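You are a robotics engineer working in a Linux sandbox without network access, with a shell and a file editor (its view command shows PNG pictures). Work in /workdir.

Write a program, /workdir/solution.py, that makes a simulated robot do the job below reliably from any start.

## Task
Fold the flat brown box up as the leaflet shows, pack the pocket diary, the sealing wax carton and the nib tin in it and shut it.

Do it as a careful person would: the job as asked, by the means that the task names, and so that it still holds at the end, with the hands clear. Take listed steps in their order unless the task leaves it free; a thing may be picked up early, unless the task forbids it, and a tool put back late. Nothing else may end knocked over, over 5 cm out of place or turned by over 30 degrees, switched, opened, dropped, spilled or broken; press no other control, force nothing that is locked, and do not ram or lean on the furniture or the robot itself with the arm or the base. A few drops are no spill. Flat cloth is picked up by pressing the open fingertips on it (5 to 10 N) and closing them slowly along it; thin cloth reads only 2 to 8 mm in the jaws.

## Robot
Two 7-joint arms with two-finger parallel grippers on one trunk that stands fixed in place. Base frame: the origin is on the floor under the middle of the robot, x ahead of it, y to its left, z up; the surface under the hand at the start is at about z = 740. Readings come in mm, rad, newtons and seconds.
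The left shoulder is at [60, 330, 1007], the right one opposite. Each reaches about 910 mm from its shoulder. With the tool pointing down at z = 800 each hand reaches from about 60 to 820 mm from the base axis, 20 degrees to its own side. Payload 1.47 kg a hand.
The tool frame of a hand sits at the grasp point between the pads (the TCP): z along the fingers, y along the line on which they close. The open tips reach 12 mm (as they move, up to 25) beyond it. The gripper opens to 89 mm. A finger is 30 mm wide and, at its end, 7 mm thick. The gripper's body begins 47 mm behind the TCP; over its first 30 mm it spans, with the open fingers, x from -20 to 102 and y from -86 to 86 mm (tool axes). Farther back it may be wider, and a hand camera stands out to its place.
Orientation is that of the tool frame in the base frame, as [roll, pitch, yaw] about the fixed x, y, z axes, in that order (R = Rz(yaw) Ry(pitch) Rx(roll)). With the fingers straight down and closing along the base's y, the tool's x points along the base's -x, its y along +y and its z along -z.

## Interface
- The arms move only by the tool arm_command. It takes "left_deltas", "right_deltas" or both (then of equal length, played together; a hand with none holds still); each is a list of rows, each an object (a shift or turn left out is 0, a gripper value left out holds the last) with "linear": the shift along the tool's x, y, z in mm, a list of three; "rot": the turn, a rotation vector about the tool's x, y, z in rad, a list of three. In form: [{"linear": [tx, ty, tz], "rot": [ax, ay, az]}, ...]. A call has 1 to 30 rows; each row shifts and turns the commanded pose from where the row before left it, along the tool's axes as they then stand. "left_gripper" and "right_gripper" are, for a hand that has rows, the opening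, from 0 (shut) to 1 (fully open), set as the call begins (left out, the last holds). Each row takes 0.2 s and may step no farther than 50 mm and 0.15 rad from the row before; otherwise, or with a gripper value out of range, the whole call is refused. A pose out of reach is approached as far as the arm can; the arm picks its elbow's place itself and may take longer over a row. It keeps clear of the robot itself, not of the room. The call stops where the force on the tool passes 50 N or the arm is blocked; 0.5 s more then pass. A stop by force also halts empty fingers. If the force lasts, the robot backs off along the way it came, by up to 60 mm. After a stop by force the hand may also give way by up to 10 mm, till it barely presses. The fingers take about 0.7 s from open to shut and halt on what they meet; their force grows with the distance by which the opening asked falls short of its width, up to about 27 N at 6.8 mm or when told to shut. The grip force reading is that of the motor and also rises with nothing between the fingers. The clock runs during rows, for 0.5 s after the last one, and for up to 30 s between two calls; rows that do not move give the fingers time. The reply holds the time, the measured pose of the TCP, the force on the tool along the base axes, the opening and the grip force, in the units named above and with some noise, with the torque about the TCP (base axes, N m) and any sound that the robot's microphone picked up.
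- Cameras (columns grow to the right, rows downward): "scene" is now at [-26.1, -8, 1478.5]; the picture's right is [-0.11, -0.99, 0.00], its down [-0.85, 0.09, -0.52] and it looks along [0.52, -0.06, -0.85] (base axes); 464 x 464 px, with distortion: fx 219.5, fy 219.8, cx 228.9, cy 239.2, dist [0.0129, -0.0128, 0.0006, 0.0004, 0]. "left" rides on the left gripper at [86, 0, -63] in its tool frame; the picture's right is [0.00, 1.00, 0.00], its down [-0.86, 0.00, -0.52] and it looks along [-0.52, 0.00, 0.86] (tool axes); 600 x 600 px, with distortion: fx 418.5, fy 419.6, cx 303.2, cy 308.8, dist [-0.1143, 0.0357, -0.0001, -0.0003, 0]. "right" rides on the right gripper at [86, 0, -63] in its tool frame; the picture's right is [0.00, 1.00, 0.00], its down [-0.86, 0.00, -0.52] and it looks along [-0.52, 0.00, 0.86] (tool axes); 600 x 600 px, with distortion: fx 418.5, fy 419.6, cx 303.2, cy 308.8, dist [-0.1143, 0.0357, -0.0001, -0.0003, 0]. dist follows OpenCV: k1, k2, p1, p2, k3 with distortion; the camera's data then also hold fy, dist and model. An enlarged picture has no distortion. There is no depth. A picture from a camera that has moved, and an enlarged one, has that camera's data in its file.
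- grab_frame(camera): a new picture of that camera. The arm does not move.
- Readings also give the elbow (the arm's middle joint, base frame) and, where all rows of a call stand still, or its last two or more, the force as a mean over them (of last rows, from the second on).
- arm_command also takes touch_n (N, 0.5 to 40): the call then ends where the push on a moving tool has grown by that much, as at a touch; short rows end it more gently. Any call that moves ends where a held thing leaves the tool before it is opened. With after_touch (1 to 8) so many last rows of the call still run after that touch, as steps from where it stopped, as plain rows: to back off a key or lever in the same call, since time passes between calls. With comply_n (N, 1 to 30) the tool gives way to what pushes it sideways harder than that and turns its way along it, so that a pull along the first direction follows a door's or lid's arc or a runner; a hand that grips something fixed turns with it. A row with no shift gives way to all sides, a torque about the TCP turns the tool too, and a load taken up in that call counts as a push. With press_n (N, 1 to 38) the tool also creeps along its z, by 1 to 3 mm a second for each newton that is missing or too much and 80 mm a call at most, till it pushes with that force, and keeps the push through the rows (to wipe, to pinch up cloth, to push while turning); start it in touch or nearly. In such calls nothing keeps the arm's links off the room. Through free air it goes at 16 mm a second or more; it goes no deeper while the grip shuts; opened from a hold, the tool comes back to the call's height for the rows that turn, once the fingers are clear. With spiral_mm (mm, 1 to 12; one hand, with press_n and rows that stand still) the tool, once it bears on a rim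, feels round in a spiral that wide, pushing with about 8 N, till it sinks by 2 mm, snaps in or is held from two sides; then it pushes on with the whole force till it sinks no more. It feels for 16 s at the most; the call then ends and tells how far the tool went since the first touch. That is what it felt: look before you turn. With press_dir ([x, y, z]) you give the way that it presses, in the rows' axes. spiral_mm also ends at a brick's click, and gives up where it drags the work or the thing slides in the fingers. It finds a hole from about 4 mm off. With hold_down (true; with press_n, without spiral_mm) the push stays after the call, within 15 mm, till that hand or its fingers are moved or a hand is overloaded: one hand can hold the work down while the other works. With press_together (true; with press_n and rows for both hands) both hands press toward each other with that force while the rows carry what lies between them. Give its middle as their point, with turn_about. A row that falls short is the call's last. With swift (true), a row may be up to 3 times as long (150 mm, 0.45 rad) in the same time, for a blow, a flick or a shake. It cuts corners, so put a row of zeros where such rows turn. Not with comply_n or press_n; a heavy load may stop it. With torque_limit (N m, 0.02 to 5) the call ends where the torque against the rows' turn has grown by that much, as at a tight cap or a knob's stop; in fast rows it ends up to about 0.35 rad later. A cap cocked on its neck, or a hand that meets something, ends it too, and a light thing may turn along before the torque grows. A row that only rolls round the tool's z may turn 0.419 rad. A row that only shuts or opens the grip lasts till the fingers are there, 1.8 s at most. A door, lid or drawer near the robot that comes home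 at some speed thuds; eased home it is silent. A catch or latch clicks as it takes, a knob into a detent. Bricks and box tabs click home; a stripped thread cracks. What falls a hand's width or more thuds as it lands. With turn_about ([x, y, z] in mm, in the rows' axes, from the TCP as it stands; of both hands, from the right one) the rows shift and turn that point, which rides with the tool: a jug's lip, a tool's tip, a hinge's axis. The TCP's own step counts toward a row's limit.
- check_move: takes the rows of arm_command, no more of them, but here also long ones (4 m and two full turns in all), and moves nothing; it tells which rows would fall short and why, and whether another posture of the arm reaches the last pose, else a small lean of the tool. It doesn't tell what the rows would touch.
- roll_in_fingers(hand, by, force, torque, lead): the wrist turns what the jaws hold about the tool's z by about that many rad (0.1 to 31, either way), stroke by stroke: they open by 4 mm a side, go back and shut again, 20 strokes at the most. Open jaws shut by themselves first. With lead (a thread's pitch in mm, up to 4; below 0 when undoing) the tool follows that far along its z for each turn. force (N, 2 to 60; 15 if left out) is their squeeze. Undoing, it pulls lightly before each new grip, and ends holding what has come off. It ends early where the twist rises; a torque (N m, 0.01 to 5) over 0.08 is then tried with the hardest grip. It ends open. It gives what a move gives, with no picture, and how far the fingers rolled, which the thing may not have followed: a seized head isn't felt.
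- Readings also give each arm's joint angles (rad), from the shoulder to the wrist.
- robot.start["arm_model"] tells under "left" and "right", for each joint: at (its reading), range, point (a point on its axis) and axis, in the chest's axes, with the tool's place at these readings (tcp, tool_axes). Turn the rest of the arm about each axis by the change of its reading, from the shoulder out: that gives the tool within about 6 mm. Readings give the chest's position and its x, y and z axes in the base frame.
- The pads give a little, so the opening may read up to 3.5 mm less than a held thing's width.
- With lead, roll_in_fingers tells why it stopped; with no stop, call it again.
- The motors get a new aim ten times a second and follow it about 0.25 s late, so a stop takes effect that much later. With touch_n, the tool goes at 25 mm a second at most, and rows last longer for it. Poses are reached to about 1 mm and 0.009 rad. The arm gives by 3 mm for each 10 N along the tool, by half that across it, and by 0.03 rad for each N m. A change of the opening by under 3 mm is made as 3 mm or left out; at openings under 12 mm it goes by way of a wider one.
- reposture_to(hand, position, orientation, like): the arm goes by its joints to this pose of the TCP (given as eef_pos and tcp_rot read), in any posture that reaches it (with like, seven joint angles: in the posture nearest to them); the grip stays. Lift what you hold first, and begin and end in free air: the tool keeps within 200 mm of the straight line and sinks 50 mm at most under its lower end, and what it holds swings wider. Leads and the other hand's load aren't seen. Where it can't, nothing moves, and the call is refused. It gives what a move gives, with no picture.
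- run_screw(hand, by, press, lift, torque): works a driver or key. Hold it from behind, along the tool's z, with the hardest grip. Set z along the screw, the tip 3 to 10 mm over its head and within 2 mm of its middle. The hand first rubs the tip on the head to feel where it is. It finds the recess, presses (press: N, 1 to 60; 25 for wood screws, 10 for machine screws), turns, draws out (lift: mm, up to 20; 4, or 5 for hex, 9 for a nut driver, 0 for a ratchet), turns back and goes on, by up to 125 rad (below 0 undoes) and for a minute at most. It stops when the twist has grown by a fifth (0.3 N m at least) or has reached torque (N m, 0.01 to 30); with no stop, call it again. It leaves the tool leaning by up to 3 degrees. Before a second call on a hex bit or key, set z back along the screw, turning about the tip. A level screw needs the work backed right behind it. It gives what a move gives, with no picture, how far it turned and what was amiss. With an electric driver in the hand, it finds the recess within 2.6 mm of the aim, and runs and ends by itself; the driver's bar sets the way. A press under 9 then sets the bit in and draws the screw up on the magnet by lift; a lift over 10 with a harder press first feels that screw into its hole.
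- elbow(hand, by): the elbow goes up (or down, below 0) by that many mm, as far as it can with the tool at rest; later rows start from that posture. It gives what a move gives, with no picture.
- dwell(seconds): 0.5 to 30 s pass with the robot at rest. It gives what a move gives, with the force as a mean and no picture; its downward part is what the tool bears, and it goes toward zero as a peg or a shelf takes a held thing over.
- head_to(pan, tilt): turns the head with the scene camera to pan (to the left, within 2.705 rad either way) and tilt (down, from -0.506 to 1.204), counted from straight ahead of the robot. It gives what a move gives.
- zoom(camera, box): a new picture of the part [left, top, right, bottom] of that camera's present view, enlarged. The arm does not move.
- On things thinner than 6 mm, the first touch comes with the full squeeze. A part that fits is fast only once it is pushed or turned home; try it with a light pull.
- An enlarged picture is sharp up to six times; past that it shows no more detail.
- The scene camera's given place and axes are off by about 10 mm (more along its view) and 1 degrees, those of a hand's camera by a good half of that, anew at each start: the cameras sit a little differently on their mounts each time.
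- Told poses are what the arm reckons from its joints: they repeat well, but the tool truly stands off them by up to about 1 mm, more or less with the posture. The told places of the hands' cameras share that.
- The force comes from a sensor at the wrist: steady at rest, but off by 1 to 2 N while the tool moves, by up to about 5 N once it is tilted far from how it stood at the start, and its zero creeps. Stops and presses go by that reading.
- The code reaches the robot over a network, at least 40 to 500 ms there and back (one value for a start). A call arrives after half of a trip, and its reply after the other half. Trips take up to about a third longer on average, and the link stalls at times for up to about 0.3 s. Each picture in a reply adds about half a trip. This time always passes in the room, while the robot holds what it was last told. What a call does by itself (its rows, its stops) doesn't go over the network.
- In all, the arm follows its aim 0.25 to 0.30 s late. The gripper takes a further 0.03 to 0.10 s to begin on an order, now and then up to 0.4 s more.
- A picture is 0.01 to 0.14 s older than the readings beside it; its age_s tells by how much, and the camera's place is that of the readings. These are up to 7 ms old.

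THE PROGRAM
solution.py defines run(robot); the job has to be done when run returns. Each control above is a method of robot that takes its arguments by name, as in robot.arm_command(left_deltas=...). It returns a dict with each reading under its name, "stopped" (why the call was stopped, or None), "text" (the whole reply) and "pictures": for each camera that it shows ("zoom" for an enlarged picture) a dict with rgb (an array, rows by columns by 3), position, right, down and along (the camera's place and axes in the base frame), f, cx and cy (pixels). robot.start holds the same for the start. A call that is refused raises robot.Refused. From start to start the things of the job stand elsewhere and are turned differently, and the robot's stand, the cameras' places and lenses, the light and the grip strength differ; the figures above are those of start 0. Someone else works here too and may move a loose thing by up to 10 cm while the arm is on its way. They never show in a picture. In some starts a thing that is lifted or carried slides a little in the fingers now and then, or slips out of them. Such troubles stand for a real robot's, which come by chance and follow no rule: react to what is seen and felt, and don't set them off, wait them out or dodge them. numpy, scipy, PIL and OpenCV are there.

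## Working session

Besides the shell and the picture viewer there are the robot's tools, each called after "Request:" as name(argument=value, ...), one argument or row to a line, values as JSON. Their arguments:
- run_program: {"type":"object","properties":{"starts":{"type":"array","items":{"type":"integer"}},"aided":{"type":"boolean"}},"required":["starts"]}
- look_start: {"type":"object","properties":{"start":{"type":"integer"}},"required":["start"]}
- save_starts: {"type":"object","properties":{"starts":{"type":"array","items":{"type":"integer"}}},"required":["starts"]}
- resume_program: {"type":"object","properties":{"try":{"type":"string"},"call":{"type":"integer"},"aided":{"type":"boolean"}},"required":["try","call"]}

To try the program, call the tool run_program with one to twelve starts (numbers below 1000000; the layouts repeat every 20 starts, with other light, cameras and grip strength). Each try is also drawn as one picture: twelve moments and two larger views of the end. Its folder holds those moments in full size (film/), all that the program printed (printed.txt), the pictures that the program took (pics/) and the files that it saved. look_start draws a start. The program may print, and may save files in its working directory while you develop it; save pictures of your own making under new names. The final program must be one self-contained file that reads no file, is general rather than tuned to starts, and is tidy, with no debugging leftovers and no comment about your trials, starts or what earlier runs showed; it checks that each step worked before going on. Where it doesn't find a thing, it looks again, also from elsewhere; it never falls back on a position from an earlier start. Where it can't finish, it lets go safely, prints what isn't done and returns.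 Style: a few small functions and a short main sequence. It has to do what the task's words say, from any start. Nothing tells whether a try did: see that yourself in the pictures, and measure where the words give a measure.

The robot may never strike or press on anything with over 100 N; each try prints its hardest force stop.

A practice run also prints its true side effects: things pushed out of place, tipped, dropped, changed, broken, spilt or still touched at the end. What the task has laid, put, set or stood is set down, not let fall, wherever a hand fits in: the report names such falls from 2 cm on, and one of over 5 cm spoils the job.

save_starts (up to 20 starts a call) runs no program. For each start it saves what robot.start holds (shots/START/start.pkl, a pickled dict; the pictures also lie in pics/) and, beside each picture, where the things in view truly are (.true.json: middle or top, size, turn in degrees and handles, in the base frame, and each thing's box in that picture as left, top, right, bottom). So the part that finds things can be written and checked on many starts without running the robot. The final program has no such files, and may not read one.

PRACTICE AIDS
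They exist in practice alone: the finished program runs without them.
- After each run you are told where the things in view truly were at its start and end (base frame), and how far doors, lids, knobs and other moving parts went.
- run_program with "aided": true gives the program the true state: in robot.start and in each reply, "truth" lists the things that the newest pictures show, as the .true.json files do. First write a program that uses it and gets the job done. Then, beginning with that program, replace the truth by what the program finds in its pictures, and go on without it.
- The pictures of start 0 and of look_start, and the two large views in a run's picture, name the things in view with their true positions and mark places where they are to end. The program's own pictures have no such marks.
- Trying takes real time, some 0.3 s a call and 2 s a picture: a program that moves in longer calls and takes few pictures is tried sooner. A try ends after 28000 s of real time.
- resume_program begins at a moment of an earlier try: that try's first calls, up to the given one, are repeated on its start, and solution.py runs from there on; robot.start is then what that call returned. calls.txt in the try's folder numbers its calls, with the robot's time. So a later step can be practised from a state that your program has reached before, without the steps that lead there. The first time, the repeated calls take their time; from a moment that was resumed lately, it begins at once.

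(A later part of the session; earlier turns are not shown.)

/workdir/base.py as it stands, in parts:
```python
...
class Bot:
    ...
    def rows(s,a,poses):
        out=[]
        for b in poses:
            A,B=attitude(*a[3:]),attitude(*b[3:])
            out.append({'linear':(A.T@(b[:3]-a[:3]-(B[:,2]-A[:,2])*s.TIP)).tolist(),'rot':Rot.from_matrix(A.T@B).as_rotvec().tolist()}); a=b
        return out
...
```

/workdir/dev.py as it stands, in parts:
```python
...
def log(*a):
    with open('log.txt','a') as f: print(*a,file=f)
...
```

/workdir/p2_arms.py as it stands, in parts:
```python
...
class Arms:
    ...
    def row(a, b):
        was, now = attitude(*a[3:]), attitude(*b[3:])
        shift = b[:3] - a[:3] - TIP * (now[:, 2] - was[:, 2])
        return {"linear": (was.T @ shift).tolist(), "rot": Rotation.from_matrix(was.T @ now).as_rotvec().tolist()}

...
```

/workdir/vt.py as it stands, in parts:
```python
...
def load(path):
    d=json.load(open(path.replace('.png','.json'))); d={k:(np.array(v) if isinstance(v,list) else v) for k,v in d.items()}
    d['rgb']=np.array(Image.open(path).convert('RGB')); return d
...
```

Request:
run_program(
  starts=[0,6,13,2],
  aided=true,
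)

```text
start 0: the program ran to its end; ended at 803 s after 364 calls; force stops 0; side effects: none; picture: runs/040_start0/film.png
truly, at the start (base frame, mm): flat brown box middle [409.0, -195.0, 741.0], turned 173.0 degrees; pocket diary middle [463.0, 251.0, 752.0], turned -21.0 degrees; flat brown box inside top [409.0, -197.0, 743.0], turned 173.0 degrees; sealing wax carton middle [436.0, 181.0, 752.0], turned -21.0 degrees; nib tin middle [411.0, 117.0, 752.0], turned -21.0 degrees; order tray middle [437.0, 184.0, 745.0], turned -21.0 degrees; green cloth middle [673.0, 250.0, 761.0], its own corners [[708.0, 166.0, 763.0], [581.0, 206.0, 743.0], [641.0, 226.0, 783.0], [766.0, 237.0, 741.0]], 30% lying open; flat brown box left side middle [522.0, -210.0, 741.0], turned to 0.0 degrees (shut 90.0, open 0.0); flat brown box front wall middle [424.0, -78.0, 741.0], turned to -0.0 degrees (shut 90.0, open 0.0); flat brown box right side middle [297.0, -181.0, 741.0], turned to 0.0 degrees (shut 90.0, open 0.0); flat brown box back wall middle [394.0, -313.0, 741.0], turned to -0.0 degrees (shut 90.0, open 0.0); flat brown box wall top middle [428.0, -53.0, 741.0], turned to 0.0 degrees (shut 90.0, open 0.0); flat brown box left front ear middle [537.0, -90.0, 741.0], turned to -0.0 degrees (shut 90.0, open 0.0); flat brown box inner wall middle [431.0, -29.0, 741.0], turned to 0.0 degrees (shut 90.0, open 0.0); flat brown box left back ear middle [506.0, -326.0, 741.0], turned to 0.0 degrees (shut 90.0, open 0.0); flat brown box right front ear middle [313.0, -62.0, 741.0], turned to -0.0 degrees (shut 90.0, open 0.0)
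truly, at the end (base frame, mm): flat brown box middle [404.0, -172.0, 741.0], turned 179.0 degrees; flat brown box inside top [404.0, -174.0, 743.0], turned 179.0 degrees; leaflet middle [736.0, -281.0, 873.0], turned -82.0 degrees; flat brown box left lid wing middle [490.0, -176.0, 767.0], turned to 93.6 degrees (shut 90.0, open 0.0); flat brown box left side middle [496.0, -173.0, 763.0], turned to 89.0 degrees (shut 90.0, open 0.0); flat brown box wall top middle [405.0, -78.0, 785.0], turned to 80.1 degrees (shut 90.0, open 0.0); flat brown box lid middle [404.0, -177.0, 784.0], turned to 90.8 degrees (shut 90.0, open 0.0); flat brown box back wall middle [402.0, -269.0, 763.0], turned to 89.5 degrees (shut 90.0, open 0.0); flat brown box front wall middle [405.0, -75.0, 763.0], turned to 89.4 degrees (shut 90.0, open 0.0); flat brown box inner wall middle [405.0, -82.0, 765.0], turned to 98.9 degrees (shut 90.0, open 0.0); flat brown box lid flap middle [405.0, -86.0, 766.0], turned to 89.2 degrees (shut 90.0, open 0.0); order tray middle [437.0, 184.0, 745.0], turned -21.0 degrees; green cloth middle [673.0, 250.0, 761.0], its own corners [[708.0, 166.0, 763.0], [581.0, 206.0, 743.0], [641.0, 226.0, 783.0], [766.0, 237.0, 741.0]], 30% lying open; flat brown box right lid wing middle [318.0, -173.0, 767.0], turned to 95.7 degrees (shut 90.0, open 0.0); flat brown box right side middle [312.0, -171.0, 763.0], turned to 89.4 degrees (shut 90.0, open 0.0)
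truly, parts that move: flat brown box left side turns from 90 (shut) to 0 (open) degrees: 0 at the start, 0 to 140.3 on the way, 89 at the end; flat brown box front wall turns from 90 (shut) to 0 (open) degrees: -0 at the start, -0 to 91.4 on the way, 89.4 at the end; flat brown box right side turns from 90 (shut) to 0 (open) degrees: 0 at the start, 0 to 136.5 on the way, 89.4 at the end; flat brown box back wall turns from 90 (shut) to 0 (open) degrees: -0 at the start, -2.3 to 90.6 on the way, 89.5 at the end; flat brown box wall top turns from 90 (shut) to 0 (open) degrees: 0 at the start, 0 to 98 on the way, 80.1 at the end; flat brown box left front ear turns from 90 (shut) to 0 (open) degrees: -0 at the start, -12.4 to 142.7 on the way, 89.5 at the end; flat brown box inner wall turns from 90 (shut) to 0 (open) degrees: 0 at the start, 0 to 109.1 on the way, 98.9 at the end; flat brown box left back ear turns from 90 (shut) to 0 (open) degrees: 0 at the start, -12.3 to 141.2 on the way, 89.5 at the end

start 6: the program ran to its end; ended at 407 s after 189 calls; force stops 0; side effects: flat box left side is still touched; picture: runs/040_start6/film.png
truly, at the start (base frame, mm): flat brown box middle [427.0, -91.0, 741.0], turned 172.0 degrees; pocket diary middle [363.0, 265.0, 752.0], turned 140.0 degrees; flat brown box inside top [426.0, -93.0, 743.0], turned 172.0 degrees; sealing wax carton middle [411.0, 323.0, 752.0], turned 140.0 degrees; nib tin middle [455.0, 376.0, 752.0], turned 140.0 degrees; flat brown box front wall middle [443.0, 26.0, 741.0], turned to -0.0 degrees (shut 90.0, open 0.0); flat brown box right side middle [315.0, -75.0, 741.0], turned to 0.0 degrees (shut 90.0, open 0.0); order tray middle [409.0, 320.0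, 745.0], turned 140.0 degrees; flat brown box right front ear middle [332.0, 44.0, 741.0], turned to -0.0 degrees (shut 90.0, open 0.0); flat brown box wall top middle [447.0, 50.0, 741.0], turned to 0.0 degrees (shut 90.0, open 0.0); flat brown box inner wall middle [451.0, 75.0, 741.0], turned to 0.0 degrees (shut 90.0, open 0.0); flat brown box left side middle [539.0, -107.0, 741.0], turned to 0.0 degrees (shut 90.0, open 0.0); flat brown box left front ear middle [556.0, 12.0, 741.0], turned to -0.0 degrees (shut 90.0, open 0.0); flat brown box back wall middle [410.0, -208.0, 741.0], turned to -0.0 degrees (shut 90.0, open 0.0); flat brown box right back ear middle [298.0, -191.0, 741.0], turned to 0.0 degrees (shut 90.0, open 0.0); flat brown box left back ear middle [521.0, -224.0, 741.0], turned to 0.0 degrees (shut 90.0, open 0.0)
truly, at the end (base frame, mm): flat brown box middle [427.0, -148.0, 742.0], turned 180.0 degrees; pocket diary middle [363.0, 265.0, 752.0], turned 140.0 degrees; flat brown box inside top [427.0, -150.0, 743.0], turned 180.0 degrees; sealing wax carton middle [411.0, 323.0, 752.0], turned 140.0 degrees; nib tin middle [455.0, 376.0, 752.0], turned 140.0 degrees; flat brown box front wall middle [428.0, -30.0, 742.0], turned to 0.0 degrees (shut 90.0, open 0.0); flat brown box left side middle [519.0, -148.0, 763.0], turned to 90.0 degrees (shut 90.0, open 0.0); flat brown box wall top middle [428.0, -5.0, 742.0], turned to 0.1 degrees (shut 90.0, open 0.0); flat brown box left back ear middle [495.0, -246.0, 763.0], turned to 78.4 degrees (shut 90.0, open 0.0); flat brown box left front ear middle [492.0, -50.0, 763.0], turned to 78.5 degrees (shut 90.0, open 0.0); flat brown box right front ear middle [358.0, -49.0, 768.0], turned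 to 77.8 degrees (shut 90.0, open 0.0); flat brown box inner wall middle [428.0, 19.0, 742.0], turned to 0.0 degrees (shut 90.0, open 0.0); flat brown box back wall middle [427.0, -266.0, 741.0], turned to 0.0 degrees (shut 90.0, open 0.0); flat brown box right side middle [332.0, -148.0, 763.0], turned to 78.2 degrees (shut 90.0, open 0.0); flat brown box right back ear middle [355.0, -245.0, 767.0], turned to 82.4 degrees (shut 90.0, open 0.0); flat brown box left lid wing middle [531.0, -382.0, 742.0], turned to 1.3 degrees (shut 90.0, open 0.0)
truly, parts that move: flat brown box front wall turns from 90 (shut) to 0 (open) degrees: -0 at the start, -0 to 2.4 on the way, 0 at the end; flat brown box right side turns from 90 (shut) to 0 (open) degrees: 0 at the start, 0 to 134.8 on the way, 78.2 at the end; flat brown box right front ear turns from 90 (shut) to 0 (open) degrees: -0 at the start, -1.1 to 140.8 on the way, 77.8 at the end; flat brown box wall top turns from 90 (shut) to 0 (open) degrees: 0 at the start, 0 to 0.2 on the way, 0.1 at the end; flat brown box inner wall turns from 90 (shut) to 0 (open) degrees: 0 at the start, 0 to 0 on the way, 0 at the end; flat brown box left side turns from 90 (shut) to 0 (open) degrees: 0 at the start, 0 to 134.8 on the way, 90 at the end; flat brown box left front ear turns from 90 (shut) to 0 (open) degrees: -0 at the start, -1.1 to 142.6 on the way, 78.5 at the end; flat brown box back wall turns from 90 (shut) to 0 (open) degrees: -0 at the start, -0.1 to 14.9 on the way, 0 at the end
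TROUBLE the rolled front wall is 0.0 mm thick

start 13: the program ran to its end; ended at 802 s after 378 calls; force stops 0; side effects: none; picture: runs/040_start13/film.png
truly, at the start (base frame, mm): flat brown box middle [429.0, -217.0, 741.0], turned 166.0 degrees; pocket diary middle [480.0, 200.0, 752.0], turned -41.0 degrees; flat brown box inside top [429.0, -219.0, 743.0], turned 166.0 degrees; sealing wax carton middle [430.0, 144.0, 752.0], turned -41.0 degrees; nib tin middle [385.0, 91.0, 752.0], turned -41.0 degrees; order tray middle [432.0, 146.0, 745.0], turned -41.0 degrees; flat brown box inner wall middle [470.0, -55.0, 741.0], turned to 0.0 degrees (shut 90.0, open 0.0); green cloth middle [673.0, 200.0, 761.0], its own corners [[708.0, 116.0, 763.0], [581.0, 156.0, 743.0], [641.0, 176.0, 783.0], [766.0, 187.0, 741.0]], 30% lying open; flat brown box wall top middle [464.0, -79.0, 741.0], turned to 0.0 degrees (shut 90.0, open 0.0); flat brown box right front ear middle [349.0, -73.0, 741.0], turned to -0.0 degrees (shut 90.0, open 0.0); flat brown box right side middle [319.0, -190.0, 741.0], turned to 0.0 degrees (shut 90.0, open 0.0); flat brown box front wall middle [458.0, -103.0, 741.0], turned to -0.0 degrees (shut 90.0, open 0.0); flat brown box left side middle [539.0, -245.0, 741.0], turned to 0.0 degrees (shut 90.0, open 0.0); flat brown box back wall middle [400.0, -332.0, 741.0], turned to -0.0 degrees (shut 90.0, open 0.0); flat brown box left front ear middle [568.0, -128.0, 741.0], turned to -0.0 degrees (shut 90.0, open 0.0); flat brown box right back ear middle [291.0, -304.0, 741.0], turned to 0.0 degrees (shut 90.0, open 0.0)
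truly, at the end (base frame, mm): flat brown box middle [402.0, -220.0, 741.0], turned -180.0 degrees; flat brown box inside top [402.0, -221.0, 743.0], turned -180.0 degrees; leaflet middle [744.0, -234.0, 873.0], turned -99.0 degrees; flat brown box left lid wing middle [488.0, -224.0, 767.0], turned to 92.5 degrees (shut 90.0, open 0.0); flat brown box left side middle [494.0, -220.0, 763.0], turned to 89.1 degrees (shut 90.0, open 0.0); flat brown box lid middle [402.0, -227.0, 784.0], turned to 93.2 degrees (shut 90.0, open 0.0); order tray middle [432.0, 135.0, 745.0], turned -40.0 degrees; flat brown box back wall middle [402.0, -317.0, 763.0], turned to 87.1 degrees (shut 90.0, open 0.0); flat brown box wall top middle [402.0, -126.0, 785.0], turned to 83.1 degrees (shut 90.0, open 0.0); green cloth middle [673.0, 200.0, 761.0], its own corners [[708.0, 116.0, 763.0], [581.0, 156.0, 743.0], [641.0, 176.0, 783.0], [766.0, 187.0, 741.0]], 30% lying open; flat brown box lid flap middle [402.0, -134.0, 766.0], turned to 86.3 degrees (shut 90.0, open 0.0); flat brown box inner wall middle [402.0, -130.0, 764.0], turned to 95.9 degrees (shut 90.0, open 0.0); flat brown box front wall middle [402.0, -123.0, 763.0], turned to 89.3 degrees (shut 90.0, open 0.0); flat brown box right lid wing middle [316.0, -224.0, 767.0], turned to 95.2 degrees (shut 90.0, open 0.0); flat brown box right side middle [310.0, -220.0, 763.0], turned to 89.4 degrees (shut 90.0, open 0.0)
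truly, parts that move: flat brown box inner wall turns from 90 (shut) to 0 (open) degrees: 0 at the start, 0 to 108.9 on the way, 95.9 at the end; flat brown box wall top turns from 90 (shut) to 0 (open) degrees: 0 at the start, 0 to 97.6 on the way, 83.1 at the end; flat brown box right front ear turns from 90 (shut) to 0 (open) degrees: -0 at the start, -4.6 to 143.6 on the way, 89.5 at the end; flat brown box right side turns from 90 (shut) to 0 (open) degrees: 0 at the start, 0 to 136.6 on the way, 89.4 at the end; flat brown box front wall turns from 90 (shut) to 0 (open) degrees: -0 at the start, -0 to 90.7 on the way, 89.3 at the end; flat brown box left side turns from 90 (shut) to 0 (open) degrees: 0 at the start, 0 to 139.1 on the way, 89.1 at the end; flat brown box back wall turns from 90 (shut) to 0 (open) degrees: -0 at the start, -0 to 90.6 on the way, 87.1 at the end; flat brown box left front ear turns from 90 (shut) to 0 (open) degrees: -0 at the start, -9.9 to 139.7 on the way, 89.5 at the end

start 2: the program ran to its end; ended at 752 s after 374 calls; force stops 0; side effects: none; picture: runs/040_start2/film.png
truly, at the start (base frame, mm): flat brown box middle [596.0, -212.0, 741.0], turned 148.0 degrees; pocket diary middle [644.0, 119.0, 752.0], turned -116.0 degrees; flat brown box inside top [595.0, -213.0, 743.0], turned 148.0 degrees; sealing wax carton middle [576.0, 152.0, 752.0], turned -116.0 degrees; nib tin middle [514.0, 182.0, 752.0], turned -116.0 degrees; flat brown box right back ear middle [438.0, -253.0, 741.0], turned to 0.0 degrees (shut 90.0, open 0.0); flat brown box right lid wing middle [385.0, -357.0, 741.0], turned to 0.0 degrees (shut 90.0, open 0.0); flat brown box right side middle [500.0, -153.0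, 741.0], turned to 0.0 degrees (shut 90.0, open 0.0); flat brown box back wall middle [534.0, -313.0, 741.0], turned to -0.0 degrees (shut 90.0, open 0.0); flat brown box lid middle [475.0, -409.0, 741.0], turned to 0.0 degrees (shut 90.0, open 0.0); flat brown box right front ear middle [563.0, -50.0, 741.0], turned to -0.0 degrees (shut 90.0, open 0.0); order tray middle [579.0, 151.0, 745.0], turned -116.0 degrees; flat brown box left back ear middle [631.0, -371.0, 741.0], turned to 0.0 degrees (shut 90.0, open 0.0); flat brown box lid flap middle [418.0, -501.0, 741.0], turned to 0.0 degrees (shut 90.0, open 0.0); flat brown box left lid wing middle [562.0, -466.0, 741.0], turned to 0.0 degrees (shut 90.0, open 0.0); flat brown box front wall middle [658.0, -111.0, 741.0], turned to -0.0 degrees (shut 90.0, open 0.0)
truly, at the end (base frame, mm): flat brown box middle [529.0, -167.0, 741.0], turned -180.0 degrees; flat brown box inside top [529.0, -169.0, 743.0], turned -180.0 degrees; flat brown box lid middle [529.0, -174.0, 784.0], turned to 92.9 degrees (shut 90.0, open 0.0); flat brown box back wall middle [529.0, -265.0, 763.0], turned to 87.1 degrees (shut 90.0, open 0.0); flat brown box wall top middle [529.0, -73.0, 785.0], turned to 83.9 degrees (shut 90.0, open 0.0); flat brown box left lid wing middle [615.0, -171.0, 768.0], turned to 92.0 degrees (shut 90.0, open 0.0); flat brown box left side middle [621.0, -167.0, 763.0], turned to 89.1 degrees (shut 90.0, open 0.0); flat brown box front wall middle [529.0, -70.0, 763.0], turned to 89.3 degrees (shut 90.0, open 0.0); flat brown box lid flap middle [529.0, -82.0, 767.0], turned to 86.5 degrees (shut 90.0, open 0.0); flat brown box inner wall middle [529.0, -77.0, 764.0], turned to 95.1 degrees (shut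 90.0, open 0.0); flat brown box left front ear middle [593.0, -73.0, 763.0], turned to 89.5 degrees (shut 90.0, open 0.0); order tray middle [579.0, 151.0, 745.0], turned -116.0 degrees; flat brown box right lid wing middle [443.0, -172.0, 768.0], turned to 94.6 degrees (shut 90.0, open 0.0); flat brown box right front ear middle [464.0, -74.0, 763.0], turned to 89.5 degrees (shut 90.0, open 0.0); flat brown box right side middle [437.0, -167.0, 763.0], turned to 89.4 degrees (shut 90.0, open 0.0); leaflet middle [885.0, -155.0, 873.0], turned -88.0 degrees
truly, parts that move: flat brown box right back ear turns from 90 (shut) to 0 (open) degrees: 0 at the start, -12.4 to 146.2 on the way, 89.3 at the end; flat brown box right lid wing turns from 90 (shut) to 0 (open) degrees: 0 at the start, 0 to 169 on the way, 94.6 at the end; flat brown box right side turns from 90 (shut) to 0 (open) degrees: 0 at the start, 0 to 140.3 on the way, 89.4 at the end; flat brown box back wall turns from 90 (shut) to 0 (open) degrees: -0 at the start, -0 to 90.6 on the way, 87.1 at the end; flat brown box lid turns from 90 (shut) to 0 (open) degrees: 0 at the start, -1.8 to 92.9 on the way, 92.9 at the end; flat brown box right front ear turns from 90 (shut) to 0 (open) degrees: -0 at the start, -12.4 to 148.3 on the way, 89.5 at the end; flat brown box left back ear turns from 90 (shut) to 0 (open) degrees: 0 at the start, -19.9 to 143.6 on the way, 89.3 at the end; flat brown box lid flap turns from 90 (shut) to 0 (open) degrees: 0 at the start, -1.7 to 108.9 on the way, 86.5 at the end
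```

```bash
cd /workdir && for s in 0 13 2 6; do echo == $s; grep -E "LOOK|TROUBLE" runs/040_start$s/log.txt | grep -v calib | cut -c6-150; done; grep -E "crease_front|take_side|slide_b" runs/040_start6/log.txt | cut -c1-190
```

```text
== 0
start t12 [ 409. -195.] -7.2
slide t53 [ 401. -168.] -1.1
0:crease_side t96 [ 400. -168.] -1.1
1:crease_side t139 [ 401. -167.] -1.1 Sf=16
2:fold_side t175 [ 402. -167.] -0.3 Sf=16
3:fold_side t212 [ 402. -168.] -0.8 Sf=80
4:fold_ears t258 [ 402. -168.] -0.3 Eff=80 Sf=78
5:fold_ears t308 [ 403. -169.] -0.3 Ebf=78 Eff=80 Sf=78
6:crease_front t348 [ 403. -171.] -0.8 Ebf=78 Eff=80 Sf=81 F=18
7:roll_front:in t358 [ 403. -171.] -0.3 Ebf=78 Eff=80 Sf=89 F=18 Ebn=80 Efn=78 Sn=76
7:roll_front t422 [ 403. -171.] -0.8 Ebf=78 Eff=90 Sf=90 F=89 I=89 Ebn=80 Efn=78 Sn=76 T=90
8:crease_back t472 [ 402. -172.] -0.8 B=19 Ebf=78 Eff=90 Sf=88 F=89 I=99 Ebn=80 Efn=78 Sn=76 T=80
9:raise_back t517 [ 402. -172.] -0.8 B=33 Ebf=82 Eff=90 Sf=88 F=89 I=99 L=5 Ebn=80 Efn=78 Sn=76 T=80
10:crease_lid t606 [ 402. -172.] -0.8 B=33 Ebf=81 Eff=90 Sf=88 Wf=42 Fl=60 F=89 I=99 L=4 Ebn=80 Efn=78 Sn=76 T=80
11:fold_wings t667 [ 403. -173.] -0.8 B=33 Ebf=80 Eff=90 Sf=88 Wf=94 Fl=60 F=89 I=99 Ebn=80 Efn=78 Sn=76 T=80
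12:pack t694 [ 403. -173.] -0.8 B=33 Ebf=80 Eff=90 Sf=88 Wf=94 Fl=60 F=89 I=99 Ebn=80 Efn=78 Sn=76 T=80
13:pack t717 [ 403. -173.] -0.8 B=33 Ebf=80 Eff=90 Sf=88 Wf=94 Fl=60 F=89 I=99 Ebn=80 Efn=78 Sn=76 T=80
14:pack t743 [ 403. -173.] -0.8 B=33 Ebf=80 Eff=90 Sf=88 Wf=94 Fl=60 F=89 I=99 Ebn=80 Efn=78 Sn=76 T=80
15:shut_lid:in t779 [ 404. -173.] -0.8 B=91 Ebf=90 Eff=90 Sf=88 Wf=94 Fl=60 F=89 I=99 L=72 Ebn=90 Efn=90 Sn=76 Wn=96 T=80
15:shut_lid t801 [ 404. -172.] -0.8 B=90 Ebf=90 Eff=90 Sf=89 Wf=94 Fl=89 F=89 I=99 L=91 Ebn=90 Efn=90 Sn=76 Wn=96 T=80
== 13
start t12 [ 429. -217.] -13.9
slide t50 [ 406. -216.] -4.8
slide t73 [ 400. -216.] -1.9
0:crease_side t113 [ 400. -216.] -1.1
1:crease_side t151 [ 401. -215.] -1.1 Sf=16
2:fold_side t208 [ 402. -215.] -0.8 Sf=16
3:fold_side t264 [ 401. -216.] -0.8 Sf=83
4:fold_ears t309 [ 402. -216.] -0.8 Eff=77 Sf=81
5:fold_ears t356 [ 403. -216.] -0.3 Ebf=79 Eff=77 Sf=81
6:crease_front t392 [ 402. -219.] 0.0 Ebf=79 Eff=77 Sf=83 F=19
7:roll_front:in t400 [ 402. -219.] 0.0 Ebf=79 Eff=78 Sf=89 F=16 Ebn=80 Efn=79 Sn=80
7:roll_front t459 [ 402. -219.] 0.0 Ebf=79 Eff=90 Sf=90 F=89 I=89 Ebn=80 Efn=79 Sn=80 T=90
8:crease_back t501 [ 401. -222.] 0.0 B=16 Ebf=79 Eff=90 Sf=89 F=89 I=96 Ebn=80 Efn=79 Sn=80 T=83
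9:raise_back t544 [ 401. -222.] 0.0 B=34 Ebf=83 Eff=90 Sf=89 F=89 I=96 L=4 Ebn=80 Efn=79 Sn=80 T=83
10:crease_lid t618 [ 401. -222.] 0.0 B=31 Ebf=82 Eff=90 Sf=89 Wf=42 Fl=59 F=89 I=96 L=3 Ebn=80 Efn=79 Sn=80 T=83
11:fold_wings t677 [ 401. -221.] 0.0 B=28 Ebf=81 Eff=90 Sf=89 Wf=93 Fl=59 F=89 I=96 Ebn=80 Efn=79 Sn=80 T=83
12:pack t700 [ 401. -221.] 0.0 B=28 Ebf=81 Eff=90 Sf=89 Wf=93 Fl=59 F=89 I=96 Ebn=80 Efn=79 Sn=80 T=83
13:pack t724 [ 401. -221.] 0.0 B=28 Ebf=81 Eff=90 Sf=89 Wf=93 Fl=59 F=89 I=96 Ebn=80 Efn=79 Sn=80 T=83
14:pack t746 [ 401. -221.] 0.0 B=28 Ebf=81 Eff=90 Sf=89 Wf=93 Fl=59 F=89 I=96 Ebn=80 Efn=79 Sn=80 T=83
15:shut_lid:in t781 [ 402. -218.] 0.0 B=90 Ebf=90 Eff=90 Sf=89 Wf=93 Fl=62 F=89 I=96 L=72 Ebn=90 Efn=90 Sn=80 Wn=96 T=83
15:shut_lid t801 [ 402. -220.] 0.0 B=87 Ebf=89 Eff=90 Sf=89 Wf=92 Fl=86 F=89 I=96 L=93 Ebn=90 Efn=90 Sn=80 Wn=96 T=83
== 2
start t12 [ 596. -212.] -31.7
slide t46 [ 537. -167.] -8.0
slide t67 [ 526. -162.] -1.9
0:crease_side t106 [ 525. -162.] -1.9
1:crease_side t147 [ 525. -162.] -1.1 Sf=16
2:fold_side t186 [ 527. -162.] 0.0 Sf=16 Sn=83
3:fold_side t228 [ 526. -164.] -0.3 Ebf=-7 Eff=-7 Sf=85 Sn=83
4:fold_ears t269 [ 526. -163.] -0.3 Ebf=-7 Eff=78 Sf=82 Efn=82 Sn=80
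5:fold_ears t312 [ 527. -164.] -0.3 Ebf=80 Eff=78 Sf=83 Ebn=81 Efn=82 Sn=81
6:crease_front t347 [ 527. -167.] 0.0 Ebf=80 Eff=78 Sf=85 F=19 Ebn=81 Efn=82 Sn=81
7:roll_front:in t356 [ 525. -167.] 0.0 Ebf=80 Eff=78 Sf=89 F=18 Ebn=81 Efn=82 Sn=81
7:roll_front t414 [ 525. -167.] 0.0 Ebf=80 Eff=90 Sf=90 F=89 I=89 Ebn=81 Efn=90 Sn=89 T=90
8:crease_back t453 [ 526. -169.] 0.0 B=16 Ebf=79 Eff=90 Sf=89 F=89 I=95 Ebn=81 Efn=90 Sn=89 T=84
9:raise_back t499 [ 526. -169.] 0.0 B=35 Ebf=83 Eff=90 Sf=89 F=89 I=95 Ebn=85 Efn=90 Sn=89 T=84
10:crease_lid t574 [ 528. -169.] 0.0 B=34 Ebf=83 Eff=90 Sf=89 Wf=41 Fl=60 F=89 I=95 Ebn=84 Efn=90 Sn=89 Wn=42 T=84
11:fold_wings t629 [ 530. -169.] 0.0 B=27 Ebf=81 Eff=90 Sf=89 Wf=92 Fl=60 F=89 I=95 Ebn=83 Efn=90 Sn=89 Wn=95 T=84
12:pack t651 [ 530. -169.] 0.0 B=27 Ebf=81 Eff=90 Sf=89 Wf=92 Fl=60 F=89 I=95 Ebn=83 Efn=90 Sn=89 Wn=95 T=84
13:pack t672 [ 530. -170.] 0.0 B=27 Ebf=81 Eff=90 Sf=89 Wf=92 Fl=60 F=89 I=95 Ebn=83 Efn=90 Sn=89 Wn=95 T=84
14:pack t695 [ 530. -170.] 0.0 B=27 Ebf=81 Eff=90 Sf=89 Wf=92 Fl=60 F=89 I=95 Ebn=83 Efn=90 Sn=89 Wn=95 T=84
15:shut_lid:in t732 [ 530. -167.] 0.0 B=90 Ebf=90 Eff=90 Sf=89 Wf=92 Fl=62 F=89 I=95 L=72 Ebn=90 Efn=90 Sn=89 Wn=95 T=84
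15:shut_lid t751 [ 529. -167.] 0.0 B=87 Ebf=89 Eff=90 Sf=89 Wf=92 Fl=86 F=89 I=95 L=93 Ebn=89 Efn=90 Sn=89 Wn=95 T=84
== 6
start t12 [427. -91.] -8.0
slide t48 [ 403. -149.] -0.8
0:crease_side t87 [ 401. -148.] -0.3
1:crease_side t126 [ 403. -148.] -0.3 Sf=16
2:fold_side t183 [ 404. -147.] 0.0 Sf=16
3:fold_side t238 [ 402. -147.] 0.0 Sf=80
4:fold_ears t282 [ 403. -147.] 0.3 Eff=79 Sf=78 Efn=78
5:fold_ears t327 [ 403. -147.] 0.3 Ebf=79 Eff=79 Sf=78 Ebn=83 Efn=78
6:crease_front t364 [ 428. -148.] -0.3 Ebf=78 Eff=79 Sf=65 Ebn=82 Efn=78
7:roll_front:in t372 [ 428. -148.] 0.0 Ebf=78 Eff=78 Sf=90 Ebn=82 Efn=78 Sn=78
LE the rolled front wall is 0.0 mm thick
7:roll_front:in t406 [ 427. -148.] 0.0 Ebf=78 Eff=78 Sf=90 Ebn=82 Efn=78 Sn=78
  slide_blank:202 L[ -0.3 140.3  78.6]F[-0.4  0.2 -0.1]w0.0 R[  -0.7 -230.2   73.2]F[-0.1 -0.3  0. ]w0.0
  slide_blank:204 L[ -1.  140.7  20.2]F[-0.6 -0.3  0.1]w0.0
  slide_blank:204 L[ -0.5 140.2   6.8]F[-0.3  0.6  1.4]w0.0
  slide_blank:204 R[  -0.5 -230.1   15.4]F[-0.2  0.1  0.2]w0.0
  slide_blank:204 R[  -0.4 -229.9    2.9]F[ 0.2 -0.2  0.6]w0.0
  slide_blank:212 L[  9.3 144.7   5.8]F[ 6.2 11.8 23.5]w0.0 ERR[ 9.3  4.7 10.   0.  -0.9 -0.1] R[   1.8 -228.     2.6]F[-1.3  2.1 16. ]w0.0 ERR[ 1.8  2.   5.5  0.1 -0.4 -0.1]
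  slide_blank:213 L[ -0.7 140.6  19.2]F[-0.2  0.  -0.7]w0.0 R[  -0.1 -229.8   21.1]F[ 0.2 -0.3  0.6]w0.0
  crease_front:289 L[ -1.  107.4  73.5]F[-0.4  0.  -0.4]w0.0 R[ 93.  -34.7  91.9]F[-0.2 -0.5  1. ]w50.0
  crease_front:290 L[ -0.5 107.7  15.7]F[-0.3 -0.1  0. ]w0.0
  crease_front:290 L[ -0.5 107.2   4.1]F[-0.4 -0.1  0.4]w0.0
  crease_front:290 L[ -0.2 106.7   2.6]F[-4.3  7.  20.9]w0.0
  take_side:277 R[ 93.2 -35.6  22. ]F[-0.3 -0.5  0.7]w50.0
  take_side:278 R[ 92.9 -35.1  22.3]F[-1.1 -0.9  1.6]w2.7
  crease_front:292 R[ 91.5  24.  113.2]F[-0.8 -0.2  0.9]w0.0
  crease_front:292 R[ 91.5  24.  113.2]F[-0.8 -0.2  0.9]w0.0
  crease_front:294 R[ 91.8 -24.   58.3]F[-0.8 -0.4  1.2]w0.0
  crease_front:295 L[ -1.3 107.6  14.2]F[-0.4 -0.1 -0.7]w0.0 ERR[-1.1  0.9 -9.4 -0.1  0.  -0.3]
  crease_front:295 L[ -0.3 107.8  54. ]F[-0.1  0.2 -0.3]w0.0 ERR[-0.1  1.1 -8.6 -0.  -0.1 -0.3]
  crease_front:296 R[ 98.2 -32.5  35.2]F[ 5.4  3.2 20.4]w0.0 ERR[ 6.7  2.5 13.2  0.5 -1.2 -0.6]
LOOK 6:crease_front t364 [ 428. -148.] -0.3 Ebf=78 Eff=79 Sf=65 Ebn=82 Efn=78
  take_side:277 R[ 91.1 -34.9  20.9]F[-1.  -0.3  0.6]w50.4
  take_side:278 R[ 91.2 -34.9  21.7]F[-0.   0.7  2.8]w2.7
```

View /workdir/runs/040_start13/film.png

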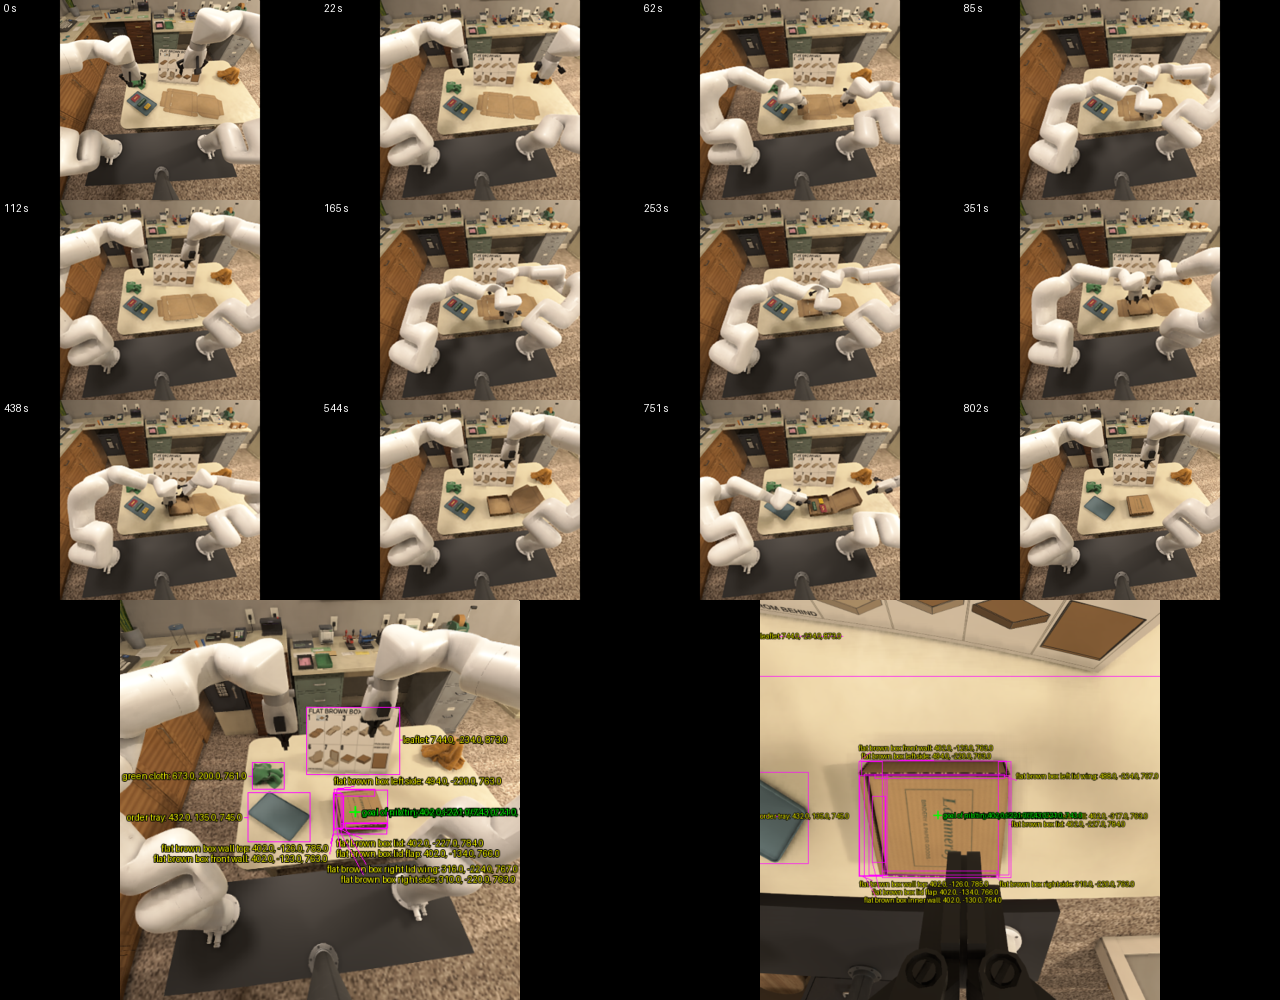

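```bash
cd /workdir && grep -il "click" runs/*/log.txt runs/*/printed.txt runs/*/calls.txt; grep -ihE "click|sound|heard|thud" runs/040*/log.txt | cut -c1-250 | head -20; for s in 13; do grep -E "roll_front|pack|lower_lid|shut_lid" runs/040_start$s/log.txt | grep -v LOOK| cut -c1-150; done
```

```text
runs/040_start0/log.txt
runs/040_start13/log.txt
runs/040_start2/log.txt
  roll_front:333 L[ 0.6 91.  46.9]F[-0.3  0.4 -0.2]w0.0 heard: click, click
  roll_front:333 L[ 0.9 92.  46.7]F[-0.3  0.3  0.2]w0.0 heard: click, click
  roll_front:333 L[ 0.5 91.6 45.7]F[-0.6  0.6  1.8]w0.0 heard: click, click
  roll_front:310 R[ 91.9 -34.5  91.6]F[0.6 0.8 0.1]w50.2
  roll_front:313 L[  2.4 208.1  76.4]F[-0.5  0.1 -1. ]w0.0
  roll_front:314 L[  2.3 208.    8. ]F[-1.4  0.3  4.7]w0.0
  roll_front:315 L[  2.4 110.1  74.8]F[0.7 2.7 4. ]w0.0
  roll_front:316 L[ 2.1 59.1 44.5]F[-0.4  1.4  3.4]w0.0
  roll_front:319 L[ 1.7 65.1 45.7]F[0.7 0.3 2.3]w13.5
  roll_front:319 L[ 2.  69.8 46.7]F[ 1.1 -0.5  2.1]w23.8
  roll_front:319 L[ 2.1 75.5 46.6]F[1.2 0.4 2.2]w33.7
  roll_front:319 L[ 2.  80.5 46.3]F[ 1.1 -0.6  2.3]w43.9
  roll_front:319 L[ 1.4 85.5 46. ]F[-0.1 -0.6  2. ]w54.1
  roll_front:321 L[ 1.6 85.  32.2]F[-0.1  0.   3. ]w54.1
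  roll_front:321 L[ 1.5 82.1 29.7]F[-0.4 -0.3  4.6]w46.5
  roll_front:321 L[ 1.8 80.9 25.5]F[-0.3 -0.2  4.9]w38.0
  roll_front:321 L[ 2.2 83.1 15.5]F[ 0.1 -1.2  3.7]w35.3
  roll_front:321 L[ 2.2 82.9 10.3]F[ 0.2 -0.1  3.5]w33.3
  roll_front:321 L[ 2.5 84.1  7.9]F[ 1.2 -2.1  2.7]w30.4
  roll_front:324 L[ 2.1 92.6  6.9]F[-0.8  3.4  6. ]w9.2
  roll_front:330 L[ 0.5 94.   6.9]F[-0.1  0.1 -0.6]w28.4
  roll_front:331 L[ 1.1 92.1 68.9]F[-0.1  0.3 -0.7]w28.4
  roll_front:332 L[ 0.7 92.  68.9]F[-0.2  0.2 -0.6]w0.0
  roll_front:333 L[ 0.4 91.8 56.3]F[ 0.1  0.2 -0.7]w0.0
  roll_front:333 L[ 0.9 92.  46.7]F[-0.3  0.3  0.2]w0.0 heard: click, click
  roll_front:333 L[ 1.2 90.3 45.9]F[-3.2  4.5 15.4]w0.0
  roll_front:333 L[ 1.2 90.2 44.8]F[-5.6  9.3 25.7]w0.0
  roll_front:334 L[ 1.1 91.5 51.9]F[ 0.1  0.3 -0.8]w0.0 ERR[ -0.1   1.3 -13.9   0.1   0.1  -0. ]
  roll_front:334 L[ 1.1 93.3 90.1]F[ 0.3  0.4 -0.5]w0.0 ERR[ -0.1   3.  -14.7   0.2   0.1  -0.1]
  pack:468 L[ 76.2 411.   78.5]F[-0.9  0.4 -0.4]w68.0
  pack:469 L[ 76.5 411.3   8.3]F[-0.9  0.5 -0.2]w68.0
  pack:470 L[ 76.5 411.2   8.4]F[-1.1  0.3 -0.1]w52.1
  pack:471 L[ 77.  411.3  39.1]F[-0.9  0.3 -0.7]w52.1
  pack:473 L[-35.6 -27.6  63. ]F[-1.   0.2 -0.9]w52.1
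  pack:474 L[-35.3 -28.6  19.7]F[-1.   0.2 -0.8]w52.1
  pack:474 L[-35.5 -28.5   7.4]F[-0.9  0.  -0.1]w52.1
  pack:475 L[-35.5 -28.5   7.3]F[-1.1  0.2 -0.3]w62.0
  pack:476 L[-35.4 -27.3  77.4]F[-1.   0.2 -0.2]w62.0
  pack:468 L[ 29.2 354.3  76.7]F[-0.8  0.9 -0.6]w45.5
  pack:469 L[ 29.6 354.1   6.8]F[-0.9  0.4 -0.2]w45.5
  pack:470 L[ 29.6 354.2   7.1]F[-0.8  0.5  0.1]w29.0
  pack:471 L[ 29.1 354.1  37.4]F[-0.6  0.2 -0.9]w29.0
  pack:473 L[ 1.3 42.1 61.7]F[-0.8  0.3 -0.8]w29.0
  pack:474 L[ 1.2 42.4 17.6]F[-0.9  0.2 -0.8]w29.0
  pack:474 L[ 2.1 42.8  6.2]F[-0.8  0.   0.2]w29.0
  pack:475 L[ 2.1 42.8  6.2]F[-0.9  0.2 -0.3]w40.3
  pack:476 L[-0.3 41.7 77.2]F[-0.9  0.2 -0.4]w40.3
  pack:468 L[-16.3 300.6  77.1]F[-0.8  0.2 -0.3]w51.5
  pack:469 L[-15.5 300.6   6.7]F[-1.   0.4 -0.3]w51.5
  pack:470 L[-15.4 300.7   6.9]F[-1.2  0.3  0. ]w36.0
  pack:471 L[-15.5 300.5  36.9]F[-0.9  0.4 -0.7]w36.0
  pack:473 L[ 46.9 -28.5  62.3]F[-1.1  0.1 -0.5]w36.0
  pack:474 L[ 47.1 -28.7  18.1]F[-0.8  0.2 -0.4]w36.0
  pack:474 L[ 46.7 -28.3   5.8]F[-1.1  0.2  0.4]w36.0
  pack:475 L[ 46.8 -28.3   5.8]F[-0.9  0.2 -0.2]w45.9
  pack:476 L[ 45.1 -28.2  77.5]F[-0.5  0.4 -0.2]w45.9
  lower_lid:434 L[ 0.2 83.7 76.9]F[-2.1  0.1 -1.4]w0.0 R[  -1.1 -375.2  131.1]F[1.2 0.6 0. ]w0.0
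  lower_lid:436 L[ 0.7 83.3 58.7]F[-2.4  0.1 -1. ]w0.0
  lower_lid:436 L[ 0.5 82.4 51.3]F[-2.5  0.4 -1.2]w0.0
  lower_lid:436 L[ 0.9 82.5 50. ]F[-5.5  6.8 19.5]w0.0
  lower_lid:437 R[  -1.8 -290.4   65.1]F[1.3 0.6 0.3]w0.0
  lower_lid:438 R[  -0.9 -117.2  201.5]F[ 1.  -0.1 -0.1]w0.0
  lower_lid:439 R[-1.2  2.6 93.1]F[0.8 0.4 1.5]w0.0
  lower_lid:441 L[  0.4 103.7  60. ]F[-2.2  0.  -1.1]w0.0 ERR[ -0.5   0.2 -11.    0.2   0.5  -0.6]
  lower_lid:441 L[  1.2 152.2  84.8]F[-2.3  0.1 -1.3]w0.0 ERR[  0.3  -0.3 -10.2   0.2   0.5  -0.5]
  shut_lid:449 L[ -0.1 146.3 143.3]F[-0.8  0.4 -0.3]w34.6
  shut_lid:450 L[ 0.1 84.7 88.5]F[-1.   0.7  0.3]w35.3
  shut_lid:451 R[  -1.7 -106.9   32.2]F[0.9 0.3 0.4]w0.0
  shut_lid:453 L[-0.3 75.5 49.2]F[-1.2  0.   1.4]w34.6
  shut_lid:456 L[-0.4 76.1 70.2]F[-0.7  0.3 -0.2]w34.6
  shut_lid:456 L[  0.1  75.8 108.7]F[-0.8  0.4 -0.1]w34.6
  shut_lid:457 R[  -1.6 -159.7  111. ]F[1.3 0.5 0.1]w0.0
```

```bash
cd /workdir && cat > t1.py <<'E'
import pickle,numpy as np,cv2,sys
from PIL import Image
fs=sys.argv[1:]; rows=[]
for f in fs:
    d=pickle.load(open(f,'rb')); row=[];row2=[]
    for k in('scene','right','left'):
        rgb=d['pics'][k]['rgb']; L=np.log(cv2.GaussianBlur(rgb.astype(np.float32),(0,0),0.8)+4)
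        c=L[...,0]-L[...,2]
        row.append(cv2.resize(rgb,(330,330),interpolation=cv2.INTER_AREA))
        row2.append(cv2.resize(cv2.applyColorMap(np.uint8(np.clip(c*200,0,255)),cv2.COLORMAP_TURBO)[...,::-1],(330,330),interpolation=cv2.INTER_AREA))
    rows.append(np.hstack(row+row2))
Image.fromarray(np.vstack(rows)).save('pics/a.png')
d=d['pics']; print({k:{q:(np.round(v,3) if q!='rgb' else v.shape) if not isinstance(v,str) else v for q,v in p.items()} for k,p in d.items()})
E
python3 t1.py runs/040_start0/look12.pkl runs/040_start13/look16.pkl runs/040_start2/look18.pkl runs/040_start2/look22.pkl runs/039_start12/look01.pkl
```

```text
{'scene': {'position': array([ -24.5,   -7.7, 1480.2]), 'right': array([-0.099, -0.995,  0.   ]), 'down': array([-0.836,  0.083, -0.542]), 'along': array([ 0.539, -0.054, -0.841]), 'f': np.float64(658.4), 'cx': np.float64(158.2), 'cy': np.float64(303.2), 'age_s': np.float64(0.123), 'rgb': (464, 464, 3)}, 'right': {'position': array([ 472.8,    5.2, 1118. ]), 'right': array([ 0.938,  0.346, -0.002]), 'down': array([ 0.297, -0.803,  0.517]), 'along': array([ 0.177, -0.485, -0.856]), 'f': np.float64(418.5), 'cx': np.float64(303.2), 'cy': np.float64(308.8), 'fy': np.float64(419.6), 'dist': array([-0.114,  0.036, -0.   , -0.   ,  0.   ]), 'model': 'radial', 'age_s': np.float64(0.132), 'rgb': (600, 600, 3)}, 'left': {'position': array([ 625.6,   59.9, 1107.8]), 'right': array([-0.002, -1.   ,  0.002]), 'down': array([-0.856,  0.003,  0.516]), 'along': array([-0.516, -0.   , -0.856]), 'f': np.float64(418.5), 'cx': np.float64(303.2), 'cy': np.float64(308.8), 'fy': np.float64(419.6), 'dist': array([-0.114,  0.036, -0.   , -0.   ,  0.   ]), 'model': 'radial', 'age_s': np.float64(0.13), 'rgb': (600, 600, 3)}}
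```

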